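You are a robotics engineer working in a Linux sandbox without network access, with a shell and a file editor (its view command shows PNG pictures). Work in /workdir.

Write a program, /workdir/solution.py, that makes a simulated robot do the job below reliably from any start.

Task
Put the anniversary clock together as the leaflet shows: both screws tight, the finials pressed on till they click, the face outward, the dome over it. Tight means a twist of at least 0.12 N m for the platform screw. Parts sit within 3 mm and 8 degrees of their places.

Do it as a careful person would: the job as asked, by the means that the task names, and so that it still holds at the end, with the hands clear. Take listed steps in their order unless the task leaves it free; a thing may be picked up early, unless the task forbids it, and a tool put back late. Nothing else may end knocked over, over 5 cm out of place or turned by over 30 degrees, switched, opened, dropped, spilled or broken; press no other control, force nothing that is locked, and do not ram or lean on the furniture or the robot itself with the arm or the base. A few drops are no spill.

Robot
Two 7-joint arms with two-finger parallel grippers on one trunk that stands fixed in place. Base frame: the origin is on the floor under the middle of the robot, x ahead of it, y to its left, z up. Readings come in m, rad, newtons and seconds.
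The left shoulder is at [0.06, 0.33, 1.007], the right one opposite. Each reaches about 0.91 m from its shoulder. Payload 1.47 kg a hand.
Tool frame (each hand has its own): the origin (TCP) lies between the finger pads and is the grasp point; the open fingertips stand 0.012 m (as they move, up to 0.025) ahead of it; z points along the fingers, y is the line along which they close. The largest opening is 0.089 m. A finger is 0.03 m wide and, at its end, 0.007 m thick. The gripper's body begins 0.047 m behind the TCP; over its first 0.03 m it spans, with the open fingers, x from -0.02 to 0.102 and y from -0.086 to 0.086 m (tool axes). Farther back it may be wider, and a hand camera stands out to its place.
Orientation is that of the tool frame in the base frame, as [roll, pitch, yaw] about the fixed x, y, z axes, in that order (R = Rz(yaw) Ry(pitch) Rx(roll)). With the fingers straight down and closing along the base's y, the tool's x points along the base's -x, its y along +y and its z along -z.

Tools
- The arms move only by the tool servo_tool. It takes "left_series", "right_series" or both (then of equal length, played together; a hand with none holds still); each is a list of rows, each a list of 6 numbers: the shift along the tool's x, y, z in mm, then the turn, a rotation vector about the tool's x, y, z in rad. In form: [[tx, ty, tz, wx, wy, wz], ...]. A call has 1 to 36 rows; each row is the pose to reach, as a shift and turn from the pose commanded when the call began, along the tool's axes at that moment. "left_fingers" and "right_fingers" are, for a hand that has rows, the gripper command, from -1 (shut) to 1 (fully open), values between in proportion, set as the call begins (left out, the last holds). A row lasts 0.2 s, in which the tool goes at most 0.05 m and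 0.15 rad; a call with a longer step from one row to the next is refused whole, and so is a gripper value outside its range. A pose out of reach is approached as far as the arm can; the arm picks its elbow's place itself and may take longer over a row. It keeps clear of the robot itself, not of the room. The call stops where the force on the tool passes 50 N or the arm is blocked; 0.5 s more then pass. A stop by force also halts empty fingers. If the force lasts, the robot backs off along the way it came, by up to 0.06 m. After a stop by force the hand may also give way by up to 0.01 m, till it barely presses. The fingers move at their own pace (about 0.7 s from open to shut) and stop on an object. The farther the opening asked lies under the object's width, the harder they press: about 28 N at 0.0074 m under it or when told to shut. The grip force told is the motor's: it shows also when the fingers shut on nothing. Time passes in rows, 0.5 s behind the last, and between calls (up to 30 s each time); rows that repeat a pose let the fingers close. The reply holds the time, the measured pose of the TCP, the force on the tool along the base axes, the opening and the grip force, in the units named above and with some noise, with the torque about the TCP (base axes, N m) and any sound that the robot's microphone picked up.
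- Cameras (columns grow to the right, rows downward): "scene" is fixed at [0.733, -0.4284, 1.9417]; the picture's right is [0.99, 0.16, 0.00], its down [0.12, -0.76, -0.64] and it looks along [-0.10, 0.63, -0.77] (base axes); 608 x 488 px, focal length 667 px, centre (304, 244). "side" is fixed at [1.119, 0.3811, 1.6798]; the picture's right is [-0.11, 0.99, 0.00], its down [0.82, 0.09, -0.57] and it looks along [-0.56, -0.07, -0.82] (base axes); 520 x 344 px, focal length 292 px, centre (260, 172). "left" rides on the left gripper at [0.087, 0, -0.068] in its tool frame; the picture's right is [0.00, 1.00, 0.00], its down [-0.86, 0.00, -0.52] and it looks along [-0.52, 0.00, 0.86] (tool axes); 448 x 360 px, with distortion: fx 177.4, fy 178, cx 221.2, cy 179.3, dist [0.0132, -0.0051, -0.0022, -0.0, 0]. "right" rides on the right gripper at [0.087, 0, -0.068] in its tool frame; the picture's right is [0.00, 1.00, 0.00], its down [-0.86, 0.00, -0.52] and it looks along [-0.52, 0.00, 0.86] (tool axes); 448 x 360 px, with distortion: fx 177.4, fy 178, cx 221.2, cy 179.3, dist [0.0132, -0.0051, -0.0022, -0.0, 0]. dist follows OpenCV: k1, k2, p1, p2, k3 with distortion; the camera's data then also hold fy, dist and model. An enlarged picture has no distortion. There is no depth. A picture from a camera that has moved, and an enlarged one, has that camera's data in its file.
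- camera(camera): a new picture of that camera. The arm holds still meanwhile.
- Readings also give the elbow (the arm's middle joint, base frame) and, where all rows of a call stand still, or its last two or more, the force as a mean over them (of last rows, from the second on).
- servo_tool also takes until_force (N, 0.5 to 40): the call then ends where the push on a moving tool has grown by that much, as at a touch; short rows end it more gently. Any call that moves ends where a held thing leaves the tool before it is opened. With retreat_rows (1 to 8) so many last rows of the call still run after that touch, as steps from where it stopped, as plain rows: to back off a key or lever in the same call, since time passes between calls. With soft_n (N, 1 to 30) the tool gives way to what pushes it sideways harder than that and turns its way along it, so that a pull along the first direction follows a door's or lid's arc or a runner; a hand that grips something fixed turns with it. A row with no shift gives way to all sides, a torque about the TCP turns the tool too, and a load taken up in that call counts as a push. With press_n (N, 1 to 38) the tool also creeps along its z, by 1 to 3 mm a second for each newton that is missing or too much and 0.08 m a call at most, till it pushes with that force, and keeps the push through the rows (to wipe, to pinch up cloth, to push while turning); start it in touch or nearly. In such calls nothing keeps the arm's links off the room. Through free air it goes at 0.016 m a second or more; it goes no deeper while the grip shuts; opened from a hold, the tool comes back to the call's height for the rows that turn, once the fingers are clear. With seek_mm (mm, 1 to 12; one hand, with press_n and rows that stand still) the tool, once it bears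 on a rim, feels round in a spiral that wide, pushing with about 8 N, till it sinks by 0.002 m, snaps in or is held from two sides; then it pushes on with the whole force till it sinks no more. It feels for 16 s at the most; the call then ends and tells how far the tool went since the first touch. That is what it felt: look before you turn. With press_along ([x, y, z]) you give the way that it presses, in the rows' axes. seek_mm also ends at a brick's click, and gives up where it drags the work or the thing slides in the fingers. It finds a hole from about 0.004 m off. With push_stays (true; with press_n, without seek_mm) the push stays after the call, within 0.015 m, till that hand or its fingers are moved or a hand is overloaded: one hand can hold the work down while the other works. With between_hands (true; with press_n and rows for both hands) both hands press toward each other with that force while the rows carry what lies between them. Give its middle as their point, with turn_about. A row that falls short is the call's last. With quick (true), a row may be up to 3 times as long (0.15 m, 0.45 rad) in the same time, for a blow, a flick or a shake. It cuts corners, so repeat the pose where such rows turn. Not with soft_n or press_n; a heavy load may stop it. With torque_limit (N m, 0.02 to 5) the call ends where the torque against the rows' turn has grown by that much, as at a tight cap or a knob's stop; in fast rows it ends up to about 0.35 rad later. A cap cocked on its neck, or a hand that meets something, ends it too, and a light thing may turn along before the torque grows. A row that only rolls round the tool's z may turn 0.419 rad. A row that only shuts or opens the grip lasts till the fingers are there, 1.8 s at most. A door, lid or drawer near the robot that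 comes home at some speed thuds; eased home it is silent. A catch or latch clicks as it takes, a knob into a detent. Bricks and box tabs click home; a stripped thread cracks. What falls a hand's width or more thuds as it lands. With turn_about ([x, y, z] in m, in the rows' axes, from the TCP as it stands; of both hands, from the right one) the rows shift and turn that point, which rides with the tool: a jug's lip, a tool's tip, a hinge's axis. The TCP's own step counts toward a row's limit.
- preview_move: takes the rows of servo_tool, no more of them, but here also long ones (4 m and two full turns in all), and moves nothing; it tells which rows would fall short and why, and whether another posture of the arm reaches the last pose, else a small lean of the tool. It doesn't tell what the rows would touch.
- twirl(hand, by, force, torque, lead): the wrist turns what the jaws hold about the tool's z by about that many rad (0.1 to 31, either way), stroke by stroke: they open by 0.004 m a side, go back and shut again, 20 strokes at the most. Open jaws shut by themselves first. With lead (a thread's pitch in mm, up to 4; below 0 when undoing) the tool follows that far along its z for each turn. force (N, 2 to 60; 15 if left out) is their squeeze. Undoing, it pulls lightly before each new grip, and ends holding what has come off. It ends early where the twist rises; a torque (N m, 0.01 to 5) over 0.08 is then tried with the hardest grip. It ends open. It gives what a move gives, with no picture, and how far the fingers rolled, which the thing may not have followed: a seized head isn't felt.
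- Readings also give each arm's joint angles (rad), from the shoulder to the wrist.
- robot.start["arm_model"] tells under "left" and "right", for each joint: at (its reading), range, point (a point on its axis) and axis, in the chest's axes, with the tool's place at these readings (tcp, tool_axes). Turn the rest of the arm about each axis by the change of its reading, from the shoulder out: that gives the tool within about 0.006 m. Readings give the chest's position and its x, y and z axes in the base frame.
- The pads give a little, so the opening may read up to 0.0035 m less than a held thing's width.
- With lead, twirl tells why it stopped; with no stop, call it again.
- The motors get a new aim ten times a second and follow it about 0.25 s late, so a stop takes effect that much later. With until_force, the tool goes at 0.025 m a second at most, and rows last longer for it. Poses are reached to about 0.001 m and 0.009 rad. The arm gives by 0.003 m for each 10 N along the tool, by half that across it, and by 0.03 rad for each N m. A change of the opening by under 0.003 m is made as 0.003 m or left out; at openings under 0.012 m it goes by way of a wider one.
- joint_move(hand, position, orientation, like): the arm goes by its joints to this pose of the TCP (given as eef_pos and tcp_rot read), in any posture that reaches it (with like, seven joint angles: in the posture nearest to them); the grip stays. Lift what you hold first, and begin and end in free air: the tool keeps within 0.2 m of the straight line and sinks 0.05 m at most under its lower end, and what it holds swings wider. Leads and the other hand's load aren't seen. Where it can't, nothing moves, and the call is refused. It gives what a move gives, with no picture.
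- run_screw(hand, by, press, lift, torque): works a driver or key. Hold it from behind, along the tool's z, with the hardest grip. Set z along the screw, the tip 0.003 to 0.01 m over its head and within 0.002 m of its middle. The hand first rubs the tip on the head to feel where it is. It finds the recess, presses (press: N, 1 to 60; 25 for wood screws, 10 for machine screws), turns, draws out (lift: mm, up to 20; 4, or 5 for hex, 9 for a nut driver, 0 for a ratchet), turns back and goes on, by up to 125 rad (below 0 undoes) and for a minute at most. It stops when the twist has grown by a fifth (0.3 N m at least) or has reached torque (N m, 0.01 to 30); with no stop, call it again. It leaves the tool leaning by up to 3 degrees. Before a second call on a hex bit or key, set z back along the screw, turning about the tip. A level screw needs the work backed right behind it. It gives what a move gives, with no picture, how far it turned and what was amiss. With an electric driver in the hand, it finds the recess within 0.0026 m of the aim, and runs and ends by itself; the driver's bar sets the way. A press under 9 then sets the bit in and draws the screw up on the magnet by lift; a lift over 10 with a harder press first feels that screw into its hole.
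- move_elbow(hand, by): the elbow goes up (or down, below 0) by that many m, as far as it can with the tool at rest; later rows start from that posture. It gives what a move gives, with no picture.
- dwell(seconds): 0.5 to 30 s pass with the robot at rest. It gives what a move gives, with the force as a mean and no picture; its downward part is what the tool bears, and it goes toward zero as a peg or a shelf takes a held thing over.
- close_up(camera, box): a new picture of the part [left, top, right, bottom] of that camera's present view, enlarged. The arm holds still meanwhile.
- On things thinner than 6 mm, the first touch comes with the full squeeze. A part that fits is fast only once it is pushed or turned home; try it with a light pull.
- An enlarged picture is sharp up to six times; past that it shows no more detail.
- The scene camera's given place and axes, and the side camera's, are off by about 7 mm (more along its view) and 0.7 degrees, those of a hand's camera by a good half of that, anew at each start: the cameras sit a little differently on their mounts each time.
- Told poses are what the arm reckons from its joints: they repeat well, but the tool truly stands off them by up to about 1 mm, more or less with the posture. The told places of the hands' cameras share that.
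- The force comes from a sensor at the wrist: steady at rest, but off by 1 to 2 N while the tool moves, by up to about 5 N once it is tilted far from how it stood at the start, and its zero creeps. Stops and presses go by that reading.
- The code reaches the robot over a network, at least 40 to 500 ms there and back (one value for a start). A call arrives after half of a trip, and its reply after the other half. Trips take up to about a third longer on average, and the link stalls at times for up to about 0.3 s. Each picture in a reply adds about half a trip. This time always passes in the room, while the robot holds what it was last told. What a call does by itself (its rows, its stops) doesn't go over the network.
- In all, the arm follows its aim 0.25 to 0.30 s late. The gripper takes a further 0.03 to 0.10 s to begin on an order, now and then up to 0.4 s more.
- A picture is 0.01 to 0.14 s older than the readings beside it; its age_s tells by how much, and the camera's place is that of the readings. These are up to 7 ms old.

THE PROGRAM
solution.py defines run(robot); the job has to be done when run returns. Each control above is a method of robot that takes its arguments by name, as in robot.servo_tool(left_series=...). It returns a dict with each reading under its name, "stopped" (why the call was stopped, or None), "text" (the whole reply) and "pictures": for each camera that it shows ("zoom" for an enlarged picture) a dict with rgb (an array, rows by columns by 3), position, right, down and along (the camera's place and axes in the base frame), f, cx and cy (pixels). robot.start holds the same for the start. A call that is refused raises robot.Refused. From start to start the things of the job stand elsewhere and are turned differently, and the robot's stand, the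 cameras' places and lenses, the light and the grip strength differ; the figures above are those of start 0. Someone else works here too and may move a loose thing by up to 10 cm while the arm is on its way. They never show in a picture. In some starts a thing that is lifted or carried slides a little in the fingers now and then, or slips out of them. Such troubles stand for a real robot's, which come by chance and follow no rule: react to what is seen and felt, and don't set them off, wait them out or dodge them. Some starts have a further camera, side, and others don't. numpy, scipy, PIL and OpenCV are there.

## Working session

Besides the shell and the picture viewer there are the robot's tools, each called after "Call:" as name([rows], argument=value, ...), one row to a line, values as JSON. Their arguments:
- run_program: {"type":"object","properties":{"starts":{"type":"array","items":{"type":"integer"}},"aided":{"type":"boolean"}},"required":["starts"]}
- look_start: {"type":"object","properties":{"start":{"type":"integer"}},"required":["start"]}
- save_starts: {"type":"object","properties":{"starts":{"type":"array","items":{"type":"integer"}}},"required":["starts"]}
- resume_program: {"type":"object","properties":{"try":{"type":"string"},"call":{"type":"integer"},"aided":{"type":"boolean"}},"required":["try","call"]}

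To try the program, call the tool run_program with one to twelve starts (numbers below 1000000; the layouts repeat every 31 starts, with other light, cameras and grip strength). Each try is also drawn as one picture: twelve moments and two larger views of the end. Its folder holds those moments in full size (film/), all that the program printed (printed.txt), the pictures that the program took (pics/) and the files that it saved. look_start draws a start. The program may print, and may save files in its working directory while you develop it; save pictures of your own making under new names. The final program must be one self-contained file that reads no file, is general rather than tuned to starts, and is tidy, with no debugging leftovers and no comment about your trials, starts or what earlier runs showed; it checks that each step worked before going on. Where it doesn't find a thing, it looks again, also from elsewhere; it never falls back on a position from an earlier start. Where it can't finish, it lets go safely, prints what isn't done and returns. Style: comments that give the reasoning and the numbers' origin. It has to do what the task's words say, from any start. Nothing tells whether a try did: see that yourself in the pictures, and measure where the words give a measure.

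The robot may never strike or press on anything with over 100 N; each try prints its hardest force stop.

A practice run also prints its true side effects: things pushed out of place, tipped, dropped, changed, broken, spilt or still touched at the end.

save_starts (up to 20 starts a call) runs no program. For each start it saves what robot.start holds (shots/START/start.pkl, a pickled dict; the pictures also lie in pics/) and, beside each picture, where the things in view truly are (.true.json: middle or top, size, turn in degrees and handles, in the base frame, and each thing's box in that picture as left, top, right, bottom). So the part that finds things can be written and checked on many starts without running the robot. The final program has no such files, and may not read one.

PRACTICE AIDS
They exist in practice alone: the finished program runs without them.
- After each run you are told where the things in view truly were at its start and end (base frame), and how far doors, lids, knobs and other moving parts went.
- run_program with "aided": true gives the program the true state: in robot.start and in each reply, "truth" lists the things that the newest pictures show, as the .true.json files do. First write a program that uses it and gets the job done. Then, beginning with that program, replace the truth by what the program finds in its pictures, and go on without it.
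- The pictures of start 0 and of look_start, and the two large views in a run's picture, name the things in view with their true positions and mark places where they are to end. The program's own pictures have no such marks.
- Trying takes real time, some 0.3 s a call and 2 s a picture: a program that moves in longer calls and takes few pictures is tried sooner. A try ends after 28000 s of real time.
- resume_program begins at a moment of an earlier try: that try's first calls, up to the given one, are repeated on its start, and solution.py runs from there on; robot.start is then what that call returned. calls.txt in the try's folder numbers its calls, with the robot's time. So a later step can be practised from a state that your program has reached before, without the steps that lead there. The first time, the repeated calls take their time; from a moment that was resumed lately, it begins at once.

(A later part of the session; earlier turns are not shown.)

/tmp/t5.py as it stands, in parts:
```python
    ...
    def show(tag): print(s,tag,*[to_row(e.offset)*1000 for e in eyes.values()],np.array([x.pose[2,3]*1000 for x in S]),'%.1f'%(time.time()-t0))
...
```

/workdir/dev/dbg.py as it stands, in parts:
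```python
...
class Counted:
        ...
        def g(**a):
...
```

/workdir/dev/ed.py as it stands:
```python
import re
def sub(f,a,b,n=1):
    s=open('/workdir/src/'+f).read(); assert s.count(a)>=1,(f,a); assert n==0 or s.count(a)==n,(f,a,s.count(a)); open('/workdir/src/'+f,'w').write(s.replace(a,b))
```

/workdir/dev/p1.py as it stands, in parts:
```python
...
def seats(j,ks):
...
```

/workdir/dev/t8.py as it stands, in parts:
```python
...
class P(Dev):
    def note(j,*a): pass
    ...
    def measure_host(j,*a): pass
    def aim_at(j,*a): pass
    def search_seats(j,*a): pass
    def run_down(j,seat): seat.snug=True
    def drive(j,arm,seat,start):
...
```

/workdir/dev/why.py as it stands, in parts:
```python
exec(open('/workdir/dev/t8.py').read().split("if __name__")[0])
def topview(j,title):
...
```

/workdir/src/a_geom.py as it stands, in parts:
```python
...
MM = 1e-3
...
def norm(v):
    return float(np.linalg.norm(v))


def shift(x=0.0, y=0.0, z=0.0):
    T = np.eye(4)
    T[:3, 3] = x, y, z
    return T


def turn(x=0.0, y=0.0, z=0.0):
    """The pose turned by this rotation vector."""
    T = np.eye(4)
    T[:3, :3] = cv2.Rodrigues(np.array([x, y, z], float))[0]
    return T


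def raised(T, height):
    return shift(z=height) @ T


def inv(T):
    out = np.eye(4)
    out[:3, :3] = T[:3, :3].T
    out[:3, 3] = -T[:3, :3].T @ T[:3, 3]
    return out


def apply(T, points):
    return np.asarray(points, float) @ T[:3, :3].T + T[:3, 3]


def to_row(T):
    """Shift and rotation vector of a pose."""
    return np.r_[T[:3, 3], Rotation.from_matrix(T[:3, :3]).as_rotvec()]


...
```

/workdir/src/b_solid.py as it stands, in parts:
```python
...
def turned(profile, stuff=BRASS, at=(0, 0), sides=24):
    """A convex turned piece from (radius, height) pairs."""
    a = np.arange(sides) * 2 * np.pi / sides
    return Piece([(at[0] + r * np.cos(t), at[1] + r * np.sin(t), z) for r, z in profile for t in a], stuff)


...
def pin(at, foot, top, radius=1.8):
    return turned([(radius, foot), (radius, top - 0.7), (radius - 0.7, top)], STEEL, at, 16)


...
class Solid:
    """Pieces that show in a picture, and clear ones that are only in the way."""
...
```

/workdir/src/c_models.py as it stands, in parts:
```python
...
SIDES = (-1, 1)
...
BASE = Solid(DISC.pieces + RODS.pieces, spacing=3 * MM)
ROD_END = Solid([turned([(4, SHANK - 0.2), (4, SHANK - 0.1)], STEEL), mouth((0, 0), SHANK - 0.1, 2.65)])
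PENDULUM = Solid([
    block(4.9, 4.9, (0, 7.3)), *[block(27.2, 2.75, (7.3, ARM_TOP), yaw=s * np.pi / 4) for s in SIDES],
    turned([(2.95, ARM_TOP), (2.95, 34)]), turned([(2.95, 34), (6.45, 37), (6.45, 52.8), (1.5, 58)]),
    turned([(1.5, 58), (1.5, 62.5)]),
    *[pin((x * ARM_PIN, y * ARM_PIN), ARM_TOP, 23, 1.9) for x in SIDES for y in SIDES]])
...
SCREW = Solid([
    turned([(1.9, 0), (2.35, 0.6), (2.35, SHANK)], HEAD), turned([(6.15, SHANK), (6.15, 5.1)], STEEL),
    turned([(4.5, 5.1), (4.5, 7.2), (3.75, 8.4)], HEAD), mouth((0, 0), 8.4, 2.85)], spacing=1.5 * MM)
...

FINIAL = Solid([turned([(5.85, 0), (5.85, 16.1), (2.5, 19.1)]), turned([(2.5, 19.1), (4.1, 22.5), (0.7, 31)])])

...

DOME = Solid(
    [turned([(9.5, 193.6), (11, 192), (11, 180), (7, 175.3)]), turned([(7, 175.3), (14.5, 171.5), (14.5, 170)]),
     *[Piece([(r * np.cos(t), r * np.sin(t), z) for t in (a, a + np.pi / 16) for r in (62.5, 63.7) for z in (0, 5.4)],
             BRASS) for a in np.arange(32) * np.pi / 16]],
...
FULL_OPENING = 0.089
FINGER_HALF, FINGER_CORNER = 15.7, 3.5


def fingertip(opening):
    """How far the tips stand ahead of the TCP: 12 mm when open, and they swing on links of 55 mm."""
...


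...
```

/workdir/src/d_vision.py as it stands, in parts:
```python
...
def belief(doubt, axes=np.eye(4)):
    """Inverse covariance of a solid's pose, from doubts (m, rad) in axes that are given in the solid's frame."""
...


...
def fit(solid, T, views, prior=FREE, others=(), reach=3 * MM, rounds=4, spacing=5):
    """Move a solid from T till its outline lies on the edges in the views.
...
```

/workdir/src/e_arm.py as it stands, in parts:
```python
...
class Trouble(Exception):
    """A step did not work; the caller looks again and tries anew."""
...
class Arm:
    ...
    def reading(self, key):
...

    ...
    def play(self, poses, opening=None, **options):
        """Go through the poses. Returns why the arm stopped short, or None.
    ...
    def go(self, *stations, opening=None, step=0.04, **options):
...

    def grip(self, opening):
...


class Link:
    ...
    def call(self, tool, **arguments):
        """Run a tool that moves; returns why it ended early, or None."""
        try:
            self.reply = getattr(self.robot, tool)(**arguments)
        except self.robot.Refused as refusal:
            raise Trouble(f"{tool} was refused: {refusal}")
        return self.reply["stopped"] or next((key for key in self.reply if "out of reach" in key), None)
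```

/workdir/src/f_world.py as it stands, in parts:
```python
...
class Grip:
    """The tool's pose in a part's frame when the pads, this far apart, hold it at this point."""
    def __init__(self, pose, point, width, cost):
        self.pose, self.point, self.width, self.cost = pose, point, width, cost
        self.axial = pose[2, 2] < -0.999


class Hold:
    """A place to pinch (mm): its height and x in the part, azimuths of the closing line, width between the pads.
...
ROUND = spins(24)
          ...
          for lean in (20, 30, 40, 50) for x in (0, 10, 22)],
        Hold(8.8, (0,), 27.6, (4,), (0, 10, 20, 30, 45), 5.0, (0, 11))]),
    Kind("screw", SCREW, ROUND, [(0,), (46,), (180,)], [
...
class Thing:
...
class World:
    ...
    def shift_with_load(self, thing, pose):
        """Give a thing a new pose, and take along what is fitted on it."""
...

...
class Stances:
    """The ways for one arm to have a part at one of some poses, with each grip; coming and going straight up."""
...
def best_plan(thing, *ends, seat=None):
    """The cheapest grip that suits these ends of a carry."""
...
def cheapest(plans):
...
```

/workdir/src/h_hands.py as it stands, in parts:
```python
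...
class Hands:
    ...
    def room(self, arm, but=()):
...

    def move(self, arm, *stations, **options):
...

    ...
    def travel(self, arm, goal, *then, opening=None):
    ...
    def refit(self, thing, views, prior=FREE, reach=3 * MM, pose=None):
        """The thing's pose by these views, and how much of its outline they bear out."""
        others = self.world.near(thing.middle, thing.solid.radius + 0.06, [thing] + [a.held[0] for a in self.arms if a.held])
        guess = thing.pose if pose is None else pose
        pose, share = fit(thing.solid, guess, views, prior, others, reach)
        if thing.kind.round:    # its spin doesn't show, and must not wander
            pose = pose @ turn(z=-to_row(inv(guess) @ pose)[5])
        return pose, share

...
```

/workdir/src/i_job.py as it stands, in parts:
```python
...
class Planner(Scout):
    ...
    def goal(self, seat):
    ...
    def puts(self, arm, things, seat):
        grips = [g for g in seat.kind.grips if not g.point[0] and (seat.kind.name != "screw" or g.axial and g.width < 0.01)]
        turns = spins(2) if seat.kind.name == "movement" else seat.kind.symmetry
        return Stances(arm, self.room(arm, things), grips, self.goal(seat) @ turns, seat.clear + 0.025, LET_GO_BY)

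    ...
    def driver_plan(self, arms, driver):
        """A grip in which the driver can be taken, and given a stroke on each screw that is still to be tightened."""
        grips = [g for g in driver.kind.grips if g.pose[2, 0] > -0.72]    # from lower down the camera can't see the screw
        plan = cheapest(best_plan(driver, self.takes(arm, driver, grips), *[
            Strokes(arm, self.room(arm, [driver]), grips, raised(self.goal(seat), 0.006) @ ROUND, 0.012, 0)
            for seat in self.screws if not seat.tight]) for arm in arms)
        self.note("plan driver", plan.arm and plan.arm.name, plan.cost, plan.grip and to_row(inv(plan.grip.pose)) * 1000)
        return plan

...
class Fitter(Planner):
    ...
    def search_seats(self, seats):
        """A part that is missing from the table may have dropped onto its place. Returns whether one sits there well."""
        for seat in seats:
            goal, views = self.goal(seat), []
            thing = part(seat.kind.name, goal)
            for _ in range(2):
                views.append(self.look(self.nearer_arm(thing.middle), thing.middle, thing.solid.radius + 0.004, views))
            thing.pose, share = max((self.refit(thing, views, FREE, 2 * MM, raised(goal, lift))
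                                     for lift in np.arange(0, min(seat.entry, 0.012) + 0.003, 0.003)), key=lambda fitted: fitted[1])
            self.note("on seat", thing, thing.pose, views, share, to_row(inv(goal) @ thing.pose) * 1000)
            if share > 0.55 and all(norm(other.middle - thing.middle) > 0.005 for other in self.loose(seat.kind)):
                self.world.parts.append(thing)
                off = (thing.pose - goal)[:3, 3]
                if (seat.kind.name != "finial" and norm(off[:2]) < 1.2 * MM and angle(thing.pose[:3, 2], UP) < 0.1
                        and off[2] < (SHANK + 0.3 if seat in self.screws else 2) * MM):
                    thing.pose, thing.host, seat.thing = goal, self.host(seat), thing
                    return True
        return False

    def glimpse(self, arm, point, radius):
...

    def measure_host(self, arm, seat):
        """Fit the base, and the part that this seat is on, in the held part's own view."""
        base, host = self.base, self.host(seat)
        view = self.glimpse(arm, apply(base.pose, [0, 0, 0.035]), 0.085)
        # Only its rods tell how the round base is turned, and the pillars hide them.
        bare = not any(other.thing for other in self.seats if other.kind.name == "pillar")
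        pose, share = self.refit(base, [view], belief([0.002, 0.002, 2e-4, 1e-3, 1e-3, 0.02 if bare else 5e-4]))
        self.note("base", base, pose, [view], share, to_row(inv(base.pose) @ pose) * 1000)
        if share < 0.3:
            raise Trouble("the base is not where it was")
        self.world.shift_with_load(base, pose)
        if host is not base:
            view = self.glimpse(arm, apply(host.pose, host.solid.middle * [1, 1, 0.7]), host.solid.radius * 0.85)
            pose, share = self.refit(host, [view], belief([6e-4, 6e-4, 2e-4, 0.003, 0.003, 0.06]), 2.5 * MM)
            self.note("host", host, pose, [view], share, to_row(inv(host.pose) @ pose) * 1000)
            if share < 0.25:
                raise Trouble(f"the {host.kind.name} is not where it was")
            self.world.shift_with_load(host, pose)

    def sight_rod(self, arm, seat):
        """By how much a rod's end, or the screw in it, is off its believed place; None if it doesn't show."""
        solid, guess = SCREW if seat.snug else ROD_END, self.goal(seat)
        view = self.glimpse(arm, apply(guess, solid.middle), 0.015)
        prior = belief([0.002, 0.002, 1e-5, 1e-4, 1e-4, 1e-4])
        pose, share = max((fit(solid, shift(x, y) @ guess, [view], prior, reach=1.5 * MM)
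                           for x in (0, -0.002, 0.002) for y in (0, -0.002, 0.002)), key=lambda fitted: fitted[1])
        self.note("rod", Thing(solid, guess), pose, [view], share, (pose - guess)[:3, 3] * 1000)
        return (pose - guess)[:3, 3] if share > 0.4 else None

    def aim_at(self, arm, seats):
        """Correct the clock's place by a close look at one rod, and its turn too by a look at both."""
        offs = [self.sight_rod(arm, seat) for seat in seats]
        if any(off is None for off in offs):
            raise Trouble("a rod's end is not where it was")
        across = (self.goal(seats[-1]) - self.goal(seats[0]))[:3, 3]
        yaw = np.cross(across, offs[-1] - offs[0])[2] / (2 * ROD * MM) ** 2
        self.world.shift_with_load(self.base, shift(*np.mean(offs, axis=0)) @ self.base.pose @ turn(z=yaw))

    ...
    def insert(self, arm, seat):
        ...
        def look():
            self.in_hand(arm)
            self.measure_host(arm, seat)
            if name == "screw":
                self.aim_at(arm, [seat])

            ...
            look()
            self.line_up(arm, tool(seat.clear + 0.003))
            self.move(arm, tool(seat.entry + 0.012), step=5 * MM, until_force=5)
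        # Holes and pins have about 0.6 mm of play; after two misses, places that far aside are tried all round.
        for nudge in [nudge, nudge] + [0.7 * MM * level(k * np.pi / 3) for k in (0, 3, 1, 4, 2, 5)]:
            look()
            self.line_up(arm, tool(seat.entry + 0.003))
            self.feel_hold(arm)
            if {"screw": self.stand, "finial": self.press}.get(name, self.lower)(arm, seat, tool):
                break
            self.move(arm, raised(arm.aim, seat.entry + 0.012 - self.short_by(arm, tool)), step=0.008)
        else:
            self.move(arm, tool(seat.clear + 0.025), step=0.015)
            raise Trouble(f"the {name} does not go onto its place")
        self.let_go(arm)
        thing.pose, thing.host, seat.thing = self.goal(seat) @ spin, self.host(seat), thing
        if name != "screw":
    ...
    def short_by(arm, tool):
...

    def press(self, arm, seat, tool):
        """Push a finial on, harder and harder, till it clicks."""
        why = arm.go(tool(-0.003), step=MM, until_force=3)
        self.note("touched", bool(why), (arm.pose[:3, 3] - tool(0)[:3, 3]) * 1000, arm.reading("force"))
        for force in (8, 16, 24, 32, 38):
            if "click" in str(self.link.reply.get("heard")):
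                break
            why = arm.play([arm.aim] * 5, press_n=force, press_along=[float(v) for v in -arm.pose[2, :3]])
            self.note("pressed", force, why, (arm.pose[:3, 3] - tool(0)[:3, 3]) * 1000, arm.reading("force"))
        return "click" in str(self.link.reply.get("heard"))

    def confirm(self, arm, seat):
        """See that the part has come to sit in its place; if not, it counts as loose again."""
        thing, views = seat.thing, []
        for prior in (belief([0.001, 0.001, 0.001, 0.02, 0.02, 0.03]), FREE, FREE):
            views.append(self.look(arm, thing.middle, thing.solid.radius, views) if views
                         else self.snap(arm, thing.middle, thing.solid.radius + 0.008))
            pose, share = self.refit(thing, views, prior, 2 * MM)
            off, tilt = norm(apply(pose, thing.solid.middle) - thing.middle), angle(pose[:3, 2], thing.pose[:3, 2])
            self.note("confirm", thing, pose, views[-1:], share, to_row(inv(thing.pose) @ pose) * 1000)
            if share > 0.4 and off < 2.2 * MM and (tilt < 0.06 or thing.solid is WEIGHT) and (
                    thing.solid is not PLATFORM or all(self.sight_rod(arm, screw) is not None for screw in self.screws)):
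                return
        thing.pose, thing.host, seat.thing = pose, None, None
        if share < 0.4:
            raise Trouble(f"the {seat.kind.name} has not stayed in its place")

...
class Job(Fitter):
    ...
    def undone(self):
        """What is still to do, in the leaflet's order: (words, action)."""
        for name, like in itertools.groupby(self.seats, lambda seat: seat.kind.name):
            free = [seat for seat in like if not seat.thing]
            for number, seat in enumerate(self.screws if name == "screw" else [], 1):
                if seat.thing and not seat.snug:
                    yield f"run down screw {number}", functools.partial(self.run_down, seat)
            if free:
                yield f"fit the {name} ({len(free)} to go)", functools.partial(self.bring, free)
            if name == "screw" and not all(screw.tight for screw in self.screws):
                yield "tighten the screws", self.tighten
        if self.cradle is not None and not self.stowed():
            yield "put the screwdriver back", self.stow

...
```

View /tmp/a.png

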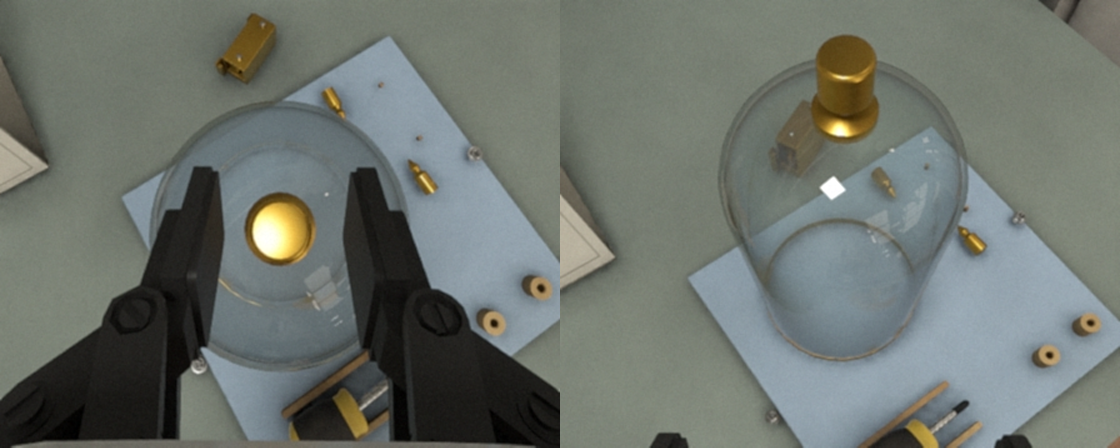

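```bash
cd /workdir; cat > /tmp/e.py <<'P'
exec(open('/workdir/dev/ed.py').read())
sub('c_models.py','''DOME = Solid(
    [turned([(9.5, 193.6), (11, 192), (11, 180), (7, 175.3)]), turned([(7, 175.3), (14.5, 171.5), (14.5, 170)]),
''','''KNOB = Solid([turned([(9.5, 193.6), (11, 192), (11, 180), (7, 175.3)]), turned([(7, 175.3), (14.5, 171.5), (14.5, 170)])])
DOME = Solid(
    [*KNOB.pieces,
''')
sub('c_models.py','''FINIAL = Solid(''','''FINIAL_PIN = Solid([pin((0, 0), 0, 6.5)])
FINIAL = Solid(''')
sub('h_hands.py','''        if thing.kind.round:    # its spin''','''        if thing.solid is DOME:    # from above, its thin ring is seen edge-on and hardly shows
            share = max(share, fit(KNOB, pose, views, belief([3e-4] * 3 + [1e-3] * 3), others, MM)[1])
        if thing.kind.round:    # its spin''')
sub('f_world.py','''        Hold(8.8, (0,), 27.6, (4,), (0, 10, 20, 30, 45), 5.0, (0, 11))]),''','''        Hold(9, range(0, 180, 20), 3.6, (3.2,), (30, 45, 55), 6.0, (12.2,), 12)]),''')
sub('i_job.py','''        grips = [g for g in seat.kind.grips if not g.point[0] and (seat.kind.name != "screw" or g.axial and g.width < 0.01)]
''','''        # From low down the camera sees neither pin nor hole.
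        grips = [g for g in seat.kind.grips if not g.point[0] and g.camera_high
                 and (seat.kind.name != "screw" or g.axial and g.width < 0.01)]
''')
sub('f_world.py','''        self.axial = pose[2, 2] < -0.999
''','''        self.axial, self.camera_high = pose[2, 2] < -0.999, pose[2, 0] > -0.72
''')
sub('i_job.py','''        grips = [g for g in driver.kind.grips if g.pose[2, 0] > -0.72]    # from lower down the camera can't see the screw
''','''        grips = [g for g in driver.kind.grips if g.camera_high]
''')
s=open('/workdir/src/i_job.py').read()
a=s.index('    def measure_host(self'); b=s.index('    def aim_at(self')
s=s[:a]+'''    def measure_host(self, arm, seat):
        """Fit what this seat is on in the held part's own view, so that the camera's errors cancel."""
        base, host = self.base, self.host(seat)
        if host.solid in (BASE, PENDULUM):    # from higher seats the base is hidden
            # Only its rods tell how the round base is turned, and the pillars hide them.
            bare = not any(other.thing for other in self.seats if other.kind.name == "pillar")
            self.follow(arm, base, [0, 0, 0.035], 0.085, [0.002, 0.002, 2e-4, 1e-3, 1e-3, 0.02 if bare else 5e-4])
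        if host is not base:
            doubt = [6e-4, 6e-4, 2e-4, 0.003, 0.003, 0.06] if host.solid is PENDULUM else [0.001, 0.001, 2e-4, 0.003, 0.003, 0.02]
            self.follow(arm, host, host.solid.middle * [1, 1, 0.7], host.solid.radius * 0.85, doubt)

    def follow(self, arm, thing, place, radius, doubt):
        view = self.glimpse(arm, apply(thing.pose, place), radius)
        pose, share = self.refit(thing, [view], belief(doubt), 2.5 * MM)
        self.note("host", thing, pose, [view], share, to_row(inv(thing.pose) @ pose) * 1000)
        if share < 0.27:
            raise Trouble(f"the {thing.kind.name} is not where it was")
        self.world.shift_with_load(thing, pose)

    def sight_mark(self, arm, seat):
        """By how much a seat's pin, its rod's end or the screw in that is off its believed place; None if it doesn't show."""
        solid, guess = FINIAL_PIN if seat.kind.name == "finial" else SCREW if seat.snug else ROD_END, self.goal(seat)
        view = self.glimpse(arm, apply(guess, solid.middle), 0.015)
        prior = belief([0.002, 0.002, 1e-5, 1e-4, 1e-4, 1e-4])
        pose, share = max((fit(solid, shift(x, y) @ guess, [view], prior, reach=1.5 * MM)
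                           for x in (0, -0.002, 0.002) for y in (0, -0.002, 0.002)), key=lambda fitted: fitted[1])
        self.note("mark", Thing(solid, guess), pose, [view], share, (pose - guess)[:3, 3] * 1000)
        return (pose - guess)[:3, 3] if share > 0.5 else None

'''+s[b:]
a=s.index('    def press(self'); b=s.index('    def confirm(self')
s=s[:a]+'''    def press_home(self, seat):
        """Press on the finial's point with the end of a finger, harder and harder, till it clicks."""
        point = np.array([0, 0, FINIAL.high[2]])
        grips = [Grip(shift(*point) @ turn(y=np.pi + lean) @ shift(0, s * FINGER_END, -fingertip(0)), point, 0, 8 * abs(lean))
                 for lean in (0, 0.1, -0.1, 0.2, -0.2) for s in SIDES]
        plan = cheapest(best_plan(None, Stances(arm, self.room(arm, [seat.thing]), grips, self.goal(seat) @ ROUND, 0.012, 0))
                        for arm in self.arms)
        if not plan.arm:
            raise Trouble("no hand reaches the finial")
        arm, spin = plan.arm, inv(self.goal(seat)) @ plan.put

        def tool(height):
            return raised(self.goal(seat) @ spin @ plan.grip.pose, height)

        self.travel(arm, tool(0.02), tool(0.012), opening=0)
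        self.measure_host(arm, seat)
        self.move(arm, tool(0.012), tool(0.008), step=0.004)
        arm.go(tool(-0.003), step=MM, until_force=3)
        self.note("touched", plan.cost, (arm.pose[:3, 3] - tool(0)[:3, 3]) * 1000, arm.reading("force"), arm.opening)
        for force in (8, 14, 20, 26, 32, 38, None):
            if self.link.heard("click") or self.short_by(arm, tool) < -3 * MM:
                break
            if force:
                arm.play([arm.aim] * 5, press_n=force, push_stays=True, press_along=[float(v) for v in -arm.pose[2, :3]])
            else:    # past what press_n allows: the arm gives 3 mm for each 10 N
                arm.go(raised(arm.aim, -0.0135), step=MM)
            self.note("pressed", force, (arm.pose[:3, 3] - tool(0)[:3, 3]) * 1000, arm.reading("force"), self.link.reply["text"][-150:])
        seat.snug = self.link.heard("click")
        self.move(arm, raised(arm.aim, 0.006), raised(arm.aim, 0.025), step=0.006)
        self.confirm(arm, seat)

'''+s[b:]
open('/workdir/src/i_job.py','w').write(s)
sub('i_job.py','self.sight_rod(arm','self.sight_mark(arm',0)
sub('i_job.py','''        """Correct the clock's place by a close look at one rod, and its turn too by a look at both."""''','''        """Correct the clock's place by a close look at one rod or pin, and its turn too by a look at both rods."""''')
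sub('i_job.py','''            raise Trouble("a rod's end is not where it was")''','''            raise Trouble(f"the {seats[0].kind.name}'s place is not where it was")''')
sub('i_job.py','''            if name == "screw":
                self.aim_at(arm, [seat])''','''            if name in ("screw", "finial"):
                self.aim_at(arm, [seat])''')
sub('i_job.py','''            if {"screw": self.stand, "finial": self.press}.get(name, self.lower)(arm, seat, tool):''','''            if (self.stand if name == "screw" else self.lower)(arm, seat, tool):''')
sub('i_job.py','''            for number, seat in enumerate(self.screws if name == "screw" else [], 1):
                if seat.thing and not seat.snug:
                    yield f"run down screw {number}", functools.partial(self.run_down, seat)
''','''            for number, seat in enumerate(like, 1):
                if seat.thing and not seat.snug and name == "screw":
                    yield f"run down screw {number}", functools.partial(self.run_down, seat)
                if seat.thing and not seat.snug and name == "finial":
                    yield f"press finial {number} home", functools.partial(self.press_home, seat)
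''')
sub('i_job.py','''            free = [seat for seat in like if not seat.thing]
''','''            like = list(like)
            free = [seat for seat in like if not seat.thing]
''')
sub('i_job.py','''(seat.kind.name != "finial" and norm(off[:2]) < 1.2 * MM''','''(norm(off[:2]) < 1.2 * MM''')
sub('c_models.py','''FINGER_HALF, FINGER_CORNER = 15.7, 3.5
''','''FINGER_HALF, FINGER_CORNER = 15.7, 3.5
FINGER_END = 4.5 * MM    # from a pad's face to the middle of its finger's flat end
''')
sub('e_arm.py','''        return self.reply["stopped"] or next((key for key in self.reply if "out of reach" in key), None)
''','''        return self.reply["stopped"] or next((key for key in self.reply if "out of reach" in key), None)

    def heard(self, sound):
        return sound in str(self.reply.get("heard"))
''')
P
python /tmp/e.py; grep -n "push_stays" src/i_job.py | cut -c1-80; ls runs/045_start{1,0,14}/s*finial2.pkl; python - <<'P'
s=open('/workdir/dev/t8.py').read()
s=s.replace("    def run_down(j,seat)","    def press_home(j,seat): seat.snug=True\n    def run_down(j,seat)")
open('/workdir/dev/t8.py','w').write(s)
P
cat dev/build.py | head -20
```

```text
389:                arm.play([arm.aim] * 5, press_n=force, push_stays=True, pres
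515:                        push_stays=True)
runs/045_start0/s0262_finial2.pkl
runs/045_start0/s0423_finial2.pkl
runs/045_start0/s0658_finial2.pkl
runs/045_start0/s0777_finial2.pkl
runs/045_start0/s0811_finial2.pkl
runs/045_start1/s0286_finial2.pkl
runs/045_start1/s0312_finial2.pkl
runs/045_start1/s0408_finial2.pkl
runs/045_start1/s0626_finial2.pkl
runs/045_start1/s0767_finial2.pkl
runs/045_start1/s0944_finial2.pkl
runs/045_start14/s0253_finial2.pkl
runs/045_start14/s0281_finial2.pkl
runs/045_start14/s0317_finial2.pkl
runs/045_start14/s0456_finial2.pkl
runs/045_start14/s0544_finial2.pkl
import glob,sys,pickle,base64
src=''.join(open(f).read() for f in sorted(glob.glob('/workdir/src/*.py'))).rstrip()+'\n'
for f in sys.argv[1:]:
    if f.endswith('.pkl'): src+='\nimport pickle,base64\nSTATE=base64.b64decode(%r)\n'%base64.b64encode(open(f,'rb').read())
    elif '=' in f: src+='\n'+f+'\n'
    else: src+='\n\n'+open(f).read()
compile(src,'solution.py','exec'); open('/workdir/solution.py','w').write(src); print(len(src.splitlines()),'lines')
```

```bash
cd /workdir; wc -l src/*.py; ls runs | tail -12
```

```text
    99 src/a_geom.py
    87 src/b_solid.py
   187 src/c_models.py
   234 src/d_vision.py
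   197 src/e_arm.py
   409 src/f_world.py
   270 src/g_find.py
   445 src/h_hands.py
   583 src/i_job.py
  2511 total
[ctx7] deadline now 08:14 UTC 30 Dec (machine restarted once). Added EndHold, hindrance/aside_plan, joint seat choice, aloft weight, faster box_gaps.
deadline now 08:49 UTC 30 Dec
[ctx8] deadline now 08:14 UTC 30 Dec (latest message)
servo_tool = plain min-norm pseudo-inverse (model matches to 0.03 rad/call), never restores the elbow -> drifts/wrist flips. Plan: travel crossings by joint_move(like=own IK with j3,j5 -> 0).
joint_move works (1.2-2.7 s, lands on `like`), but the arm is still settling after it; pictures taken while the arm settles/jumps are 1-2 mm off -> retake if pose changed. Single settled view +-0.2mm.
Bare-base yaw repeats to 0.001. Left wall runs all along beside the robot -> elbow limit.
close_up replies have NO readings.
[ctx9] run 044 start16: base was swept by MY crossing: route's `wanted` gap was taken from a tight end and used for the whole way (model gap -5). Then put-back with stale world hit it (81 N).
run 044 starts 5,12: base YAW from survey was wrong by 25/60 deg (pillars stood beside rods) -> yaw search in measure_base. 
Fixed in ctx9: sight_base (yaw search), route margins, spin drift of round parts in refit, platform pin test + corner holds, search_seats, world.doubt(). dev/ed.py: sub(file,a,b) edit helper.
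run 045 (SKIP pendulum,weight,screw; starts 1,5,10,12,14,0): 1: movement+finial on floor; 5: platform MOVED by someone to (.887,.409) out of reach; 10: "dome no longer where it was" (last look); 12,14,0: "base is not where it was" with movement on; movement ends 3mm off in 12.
043_start16
043_start5
044_start1
044_start12
044_start16
044_start5
045_start0
045_start1
045_start10
045_start12
045_start14
045_start5
```

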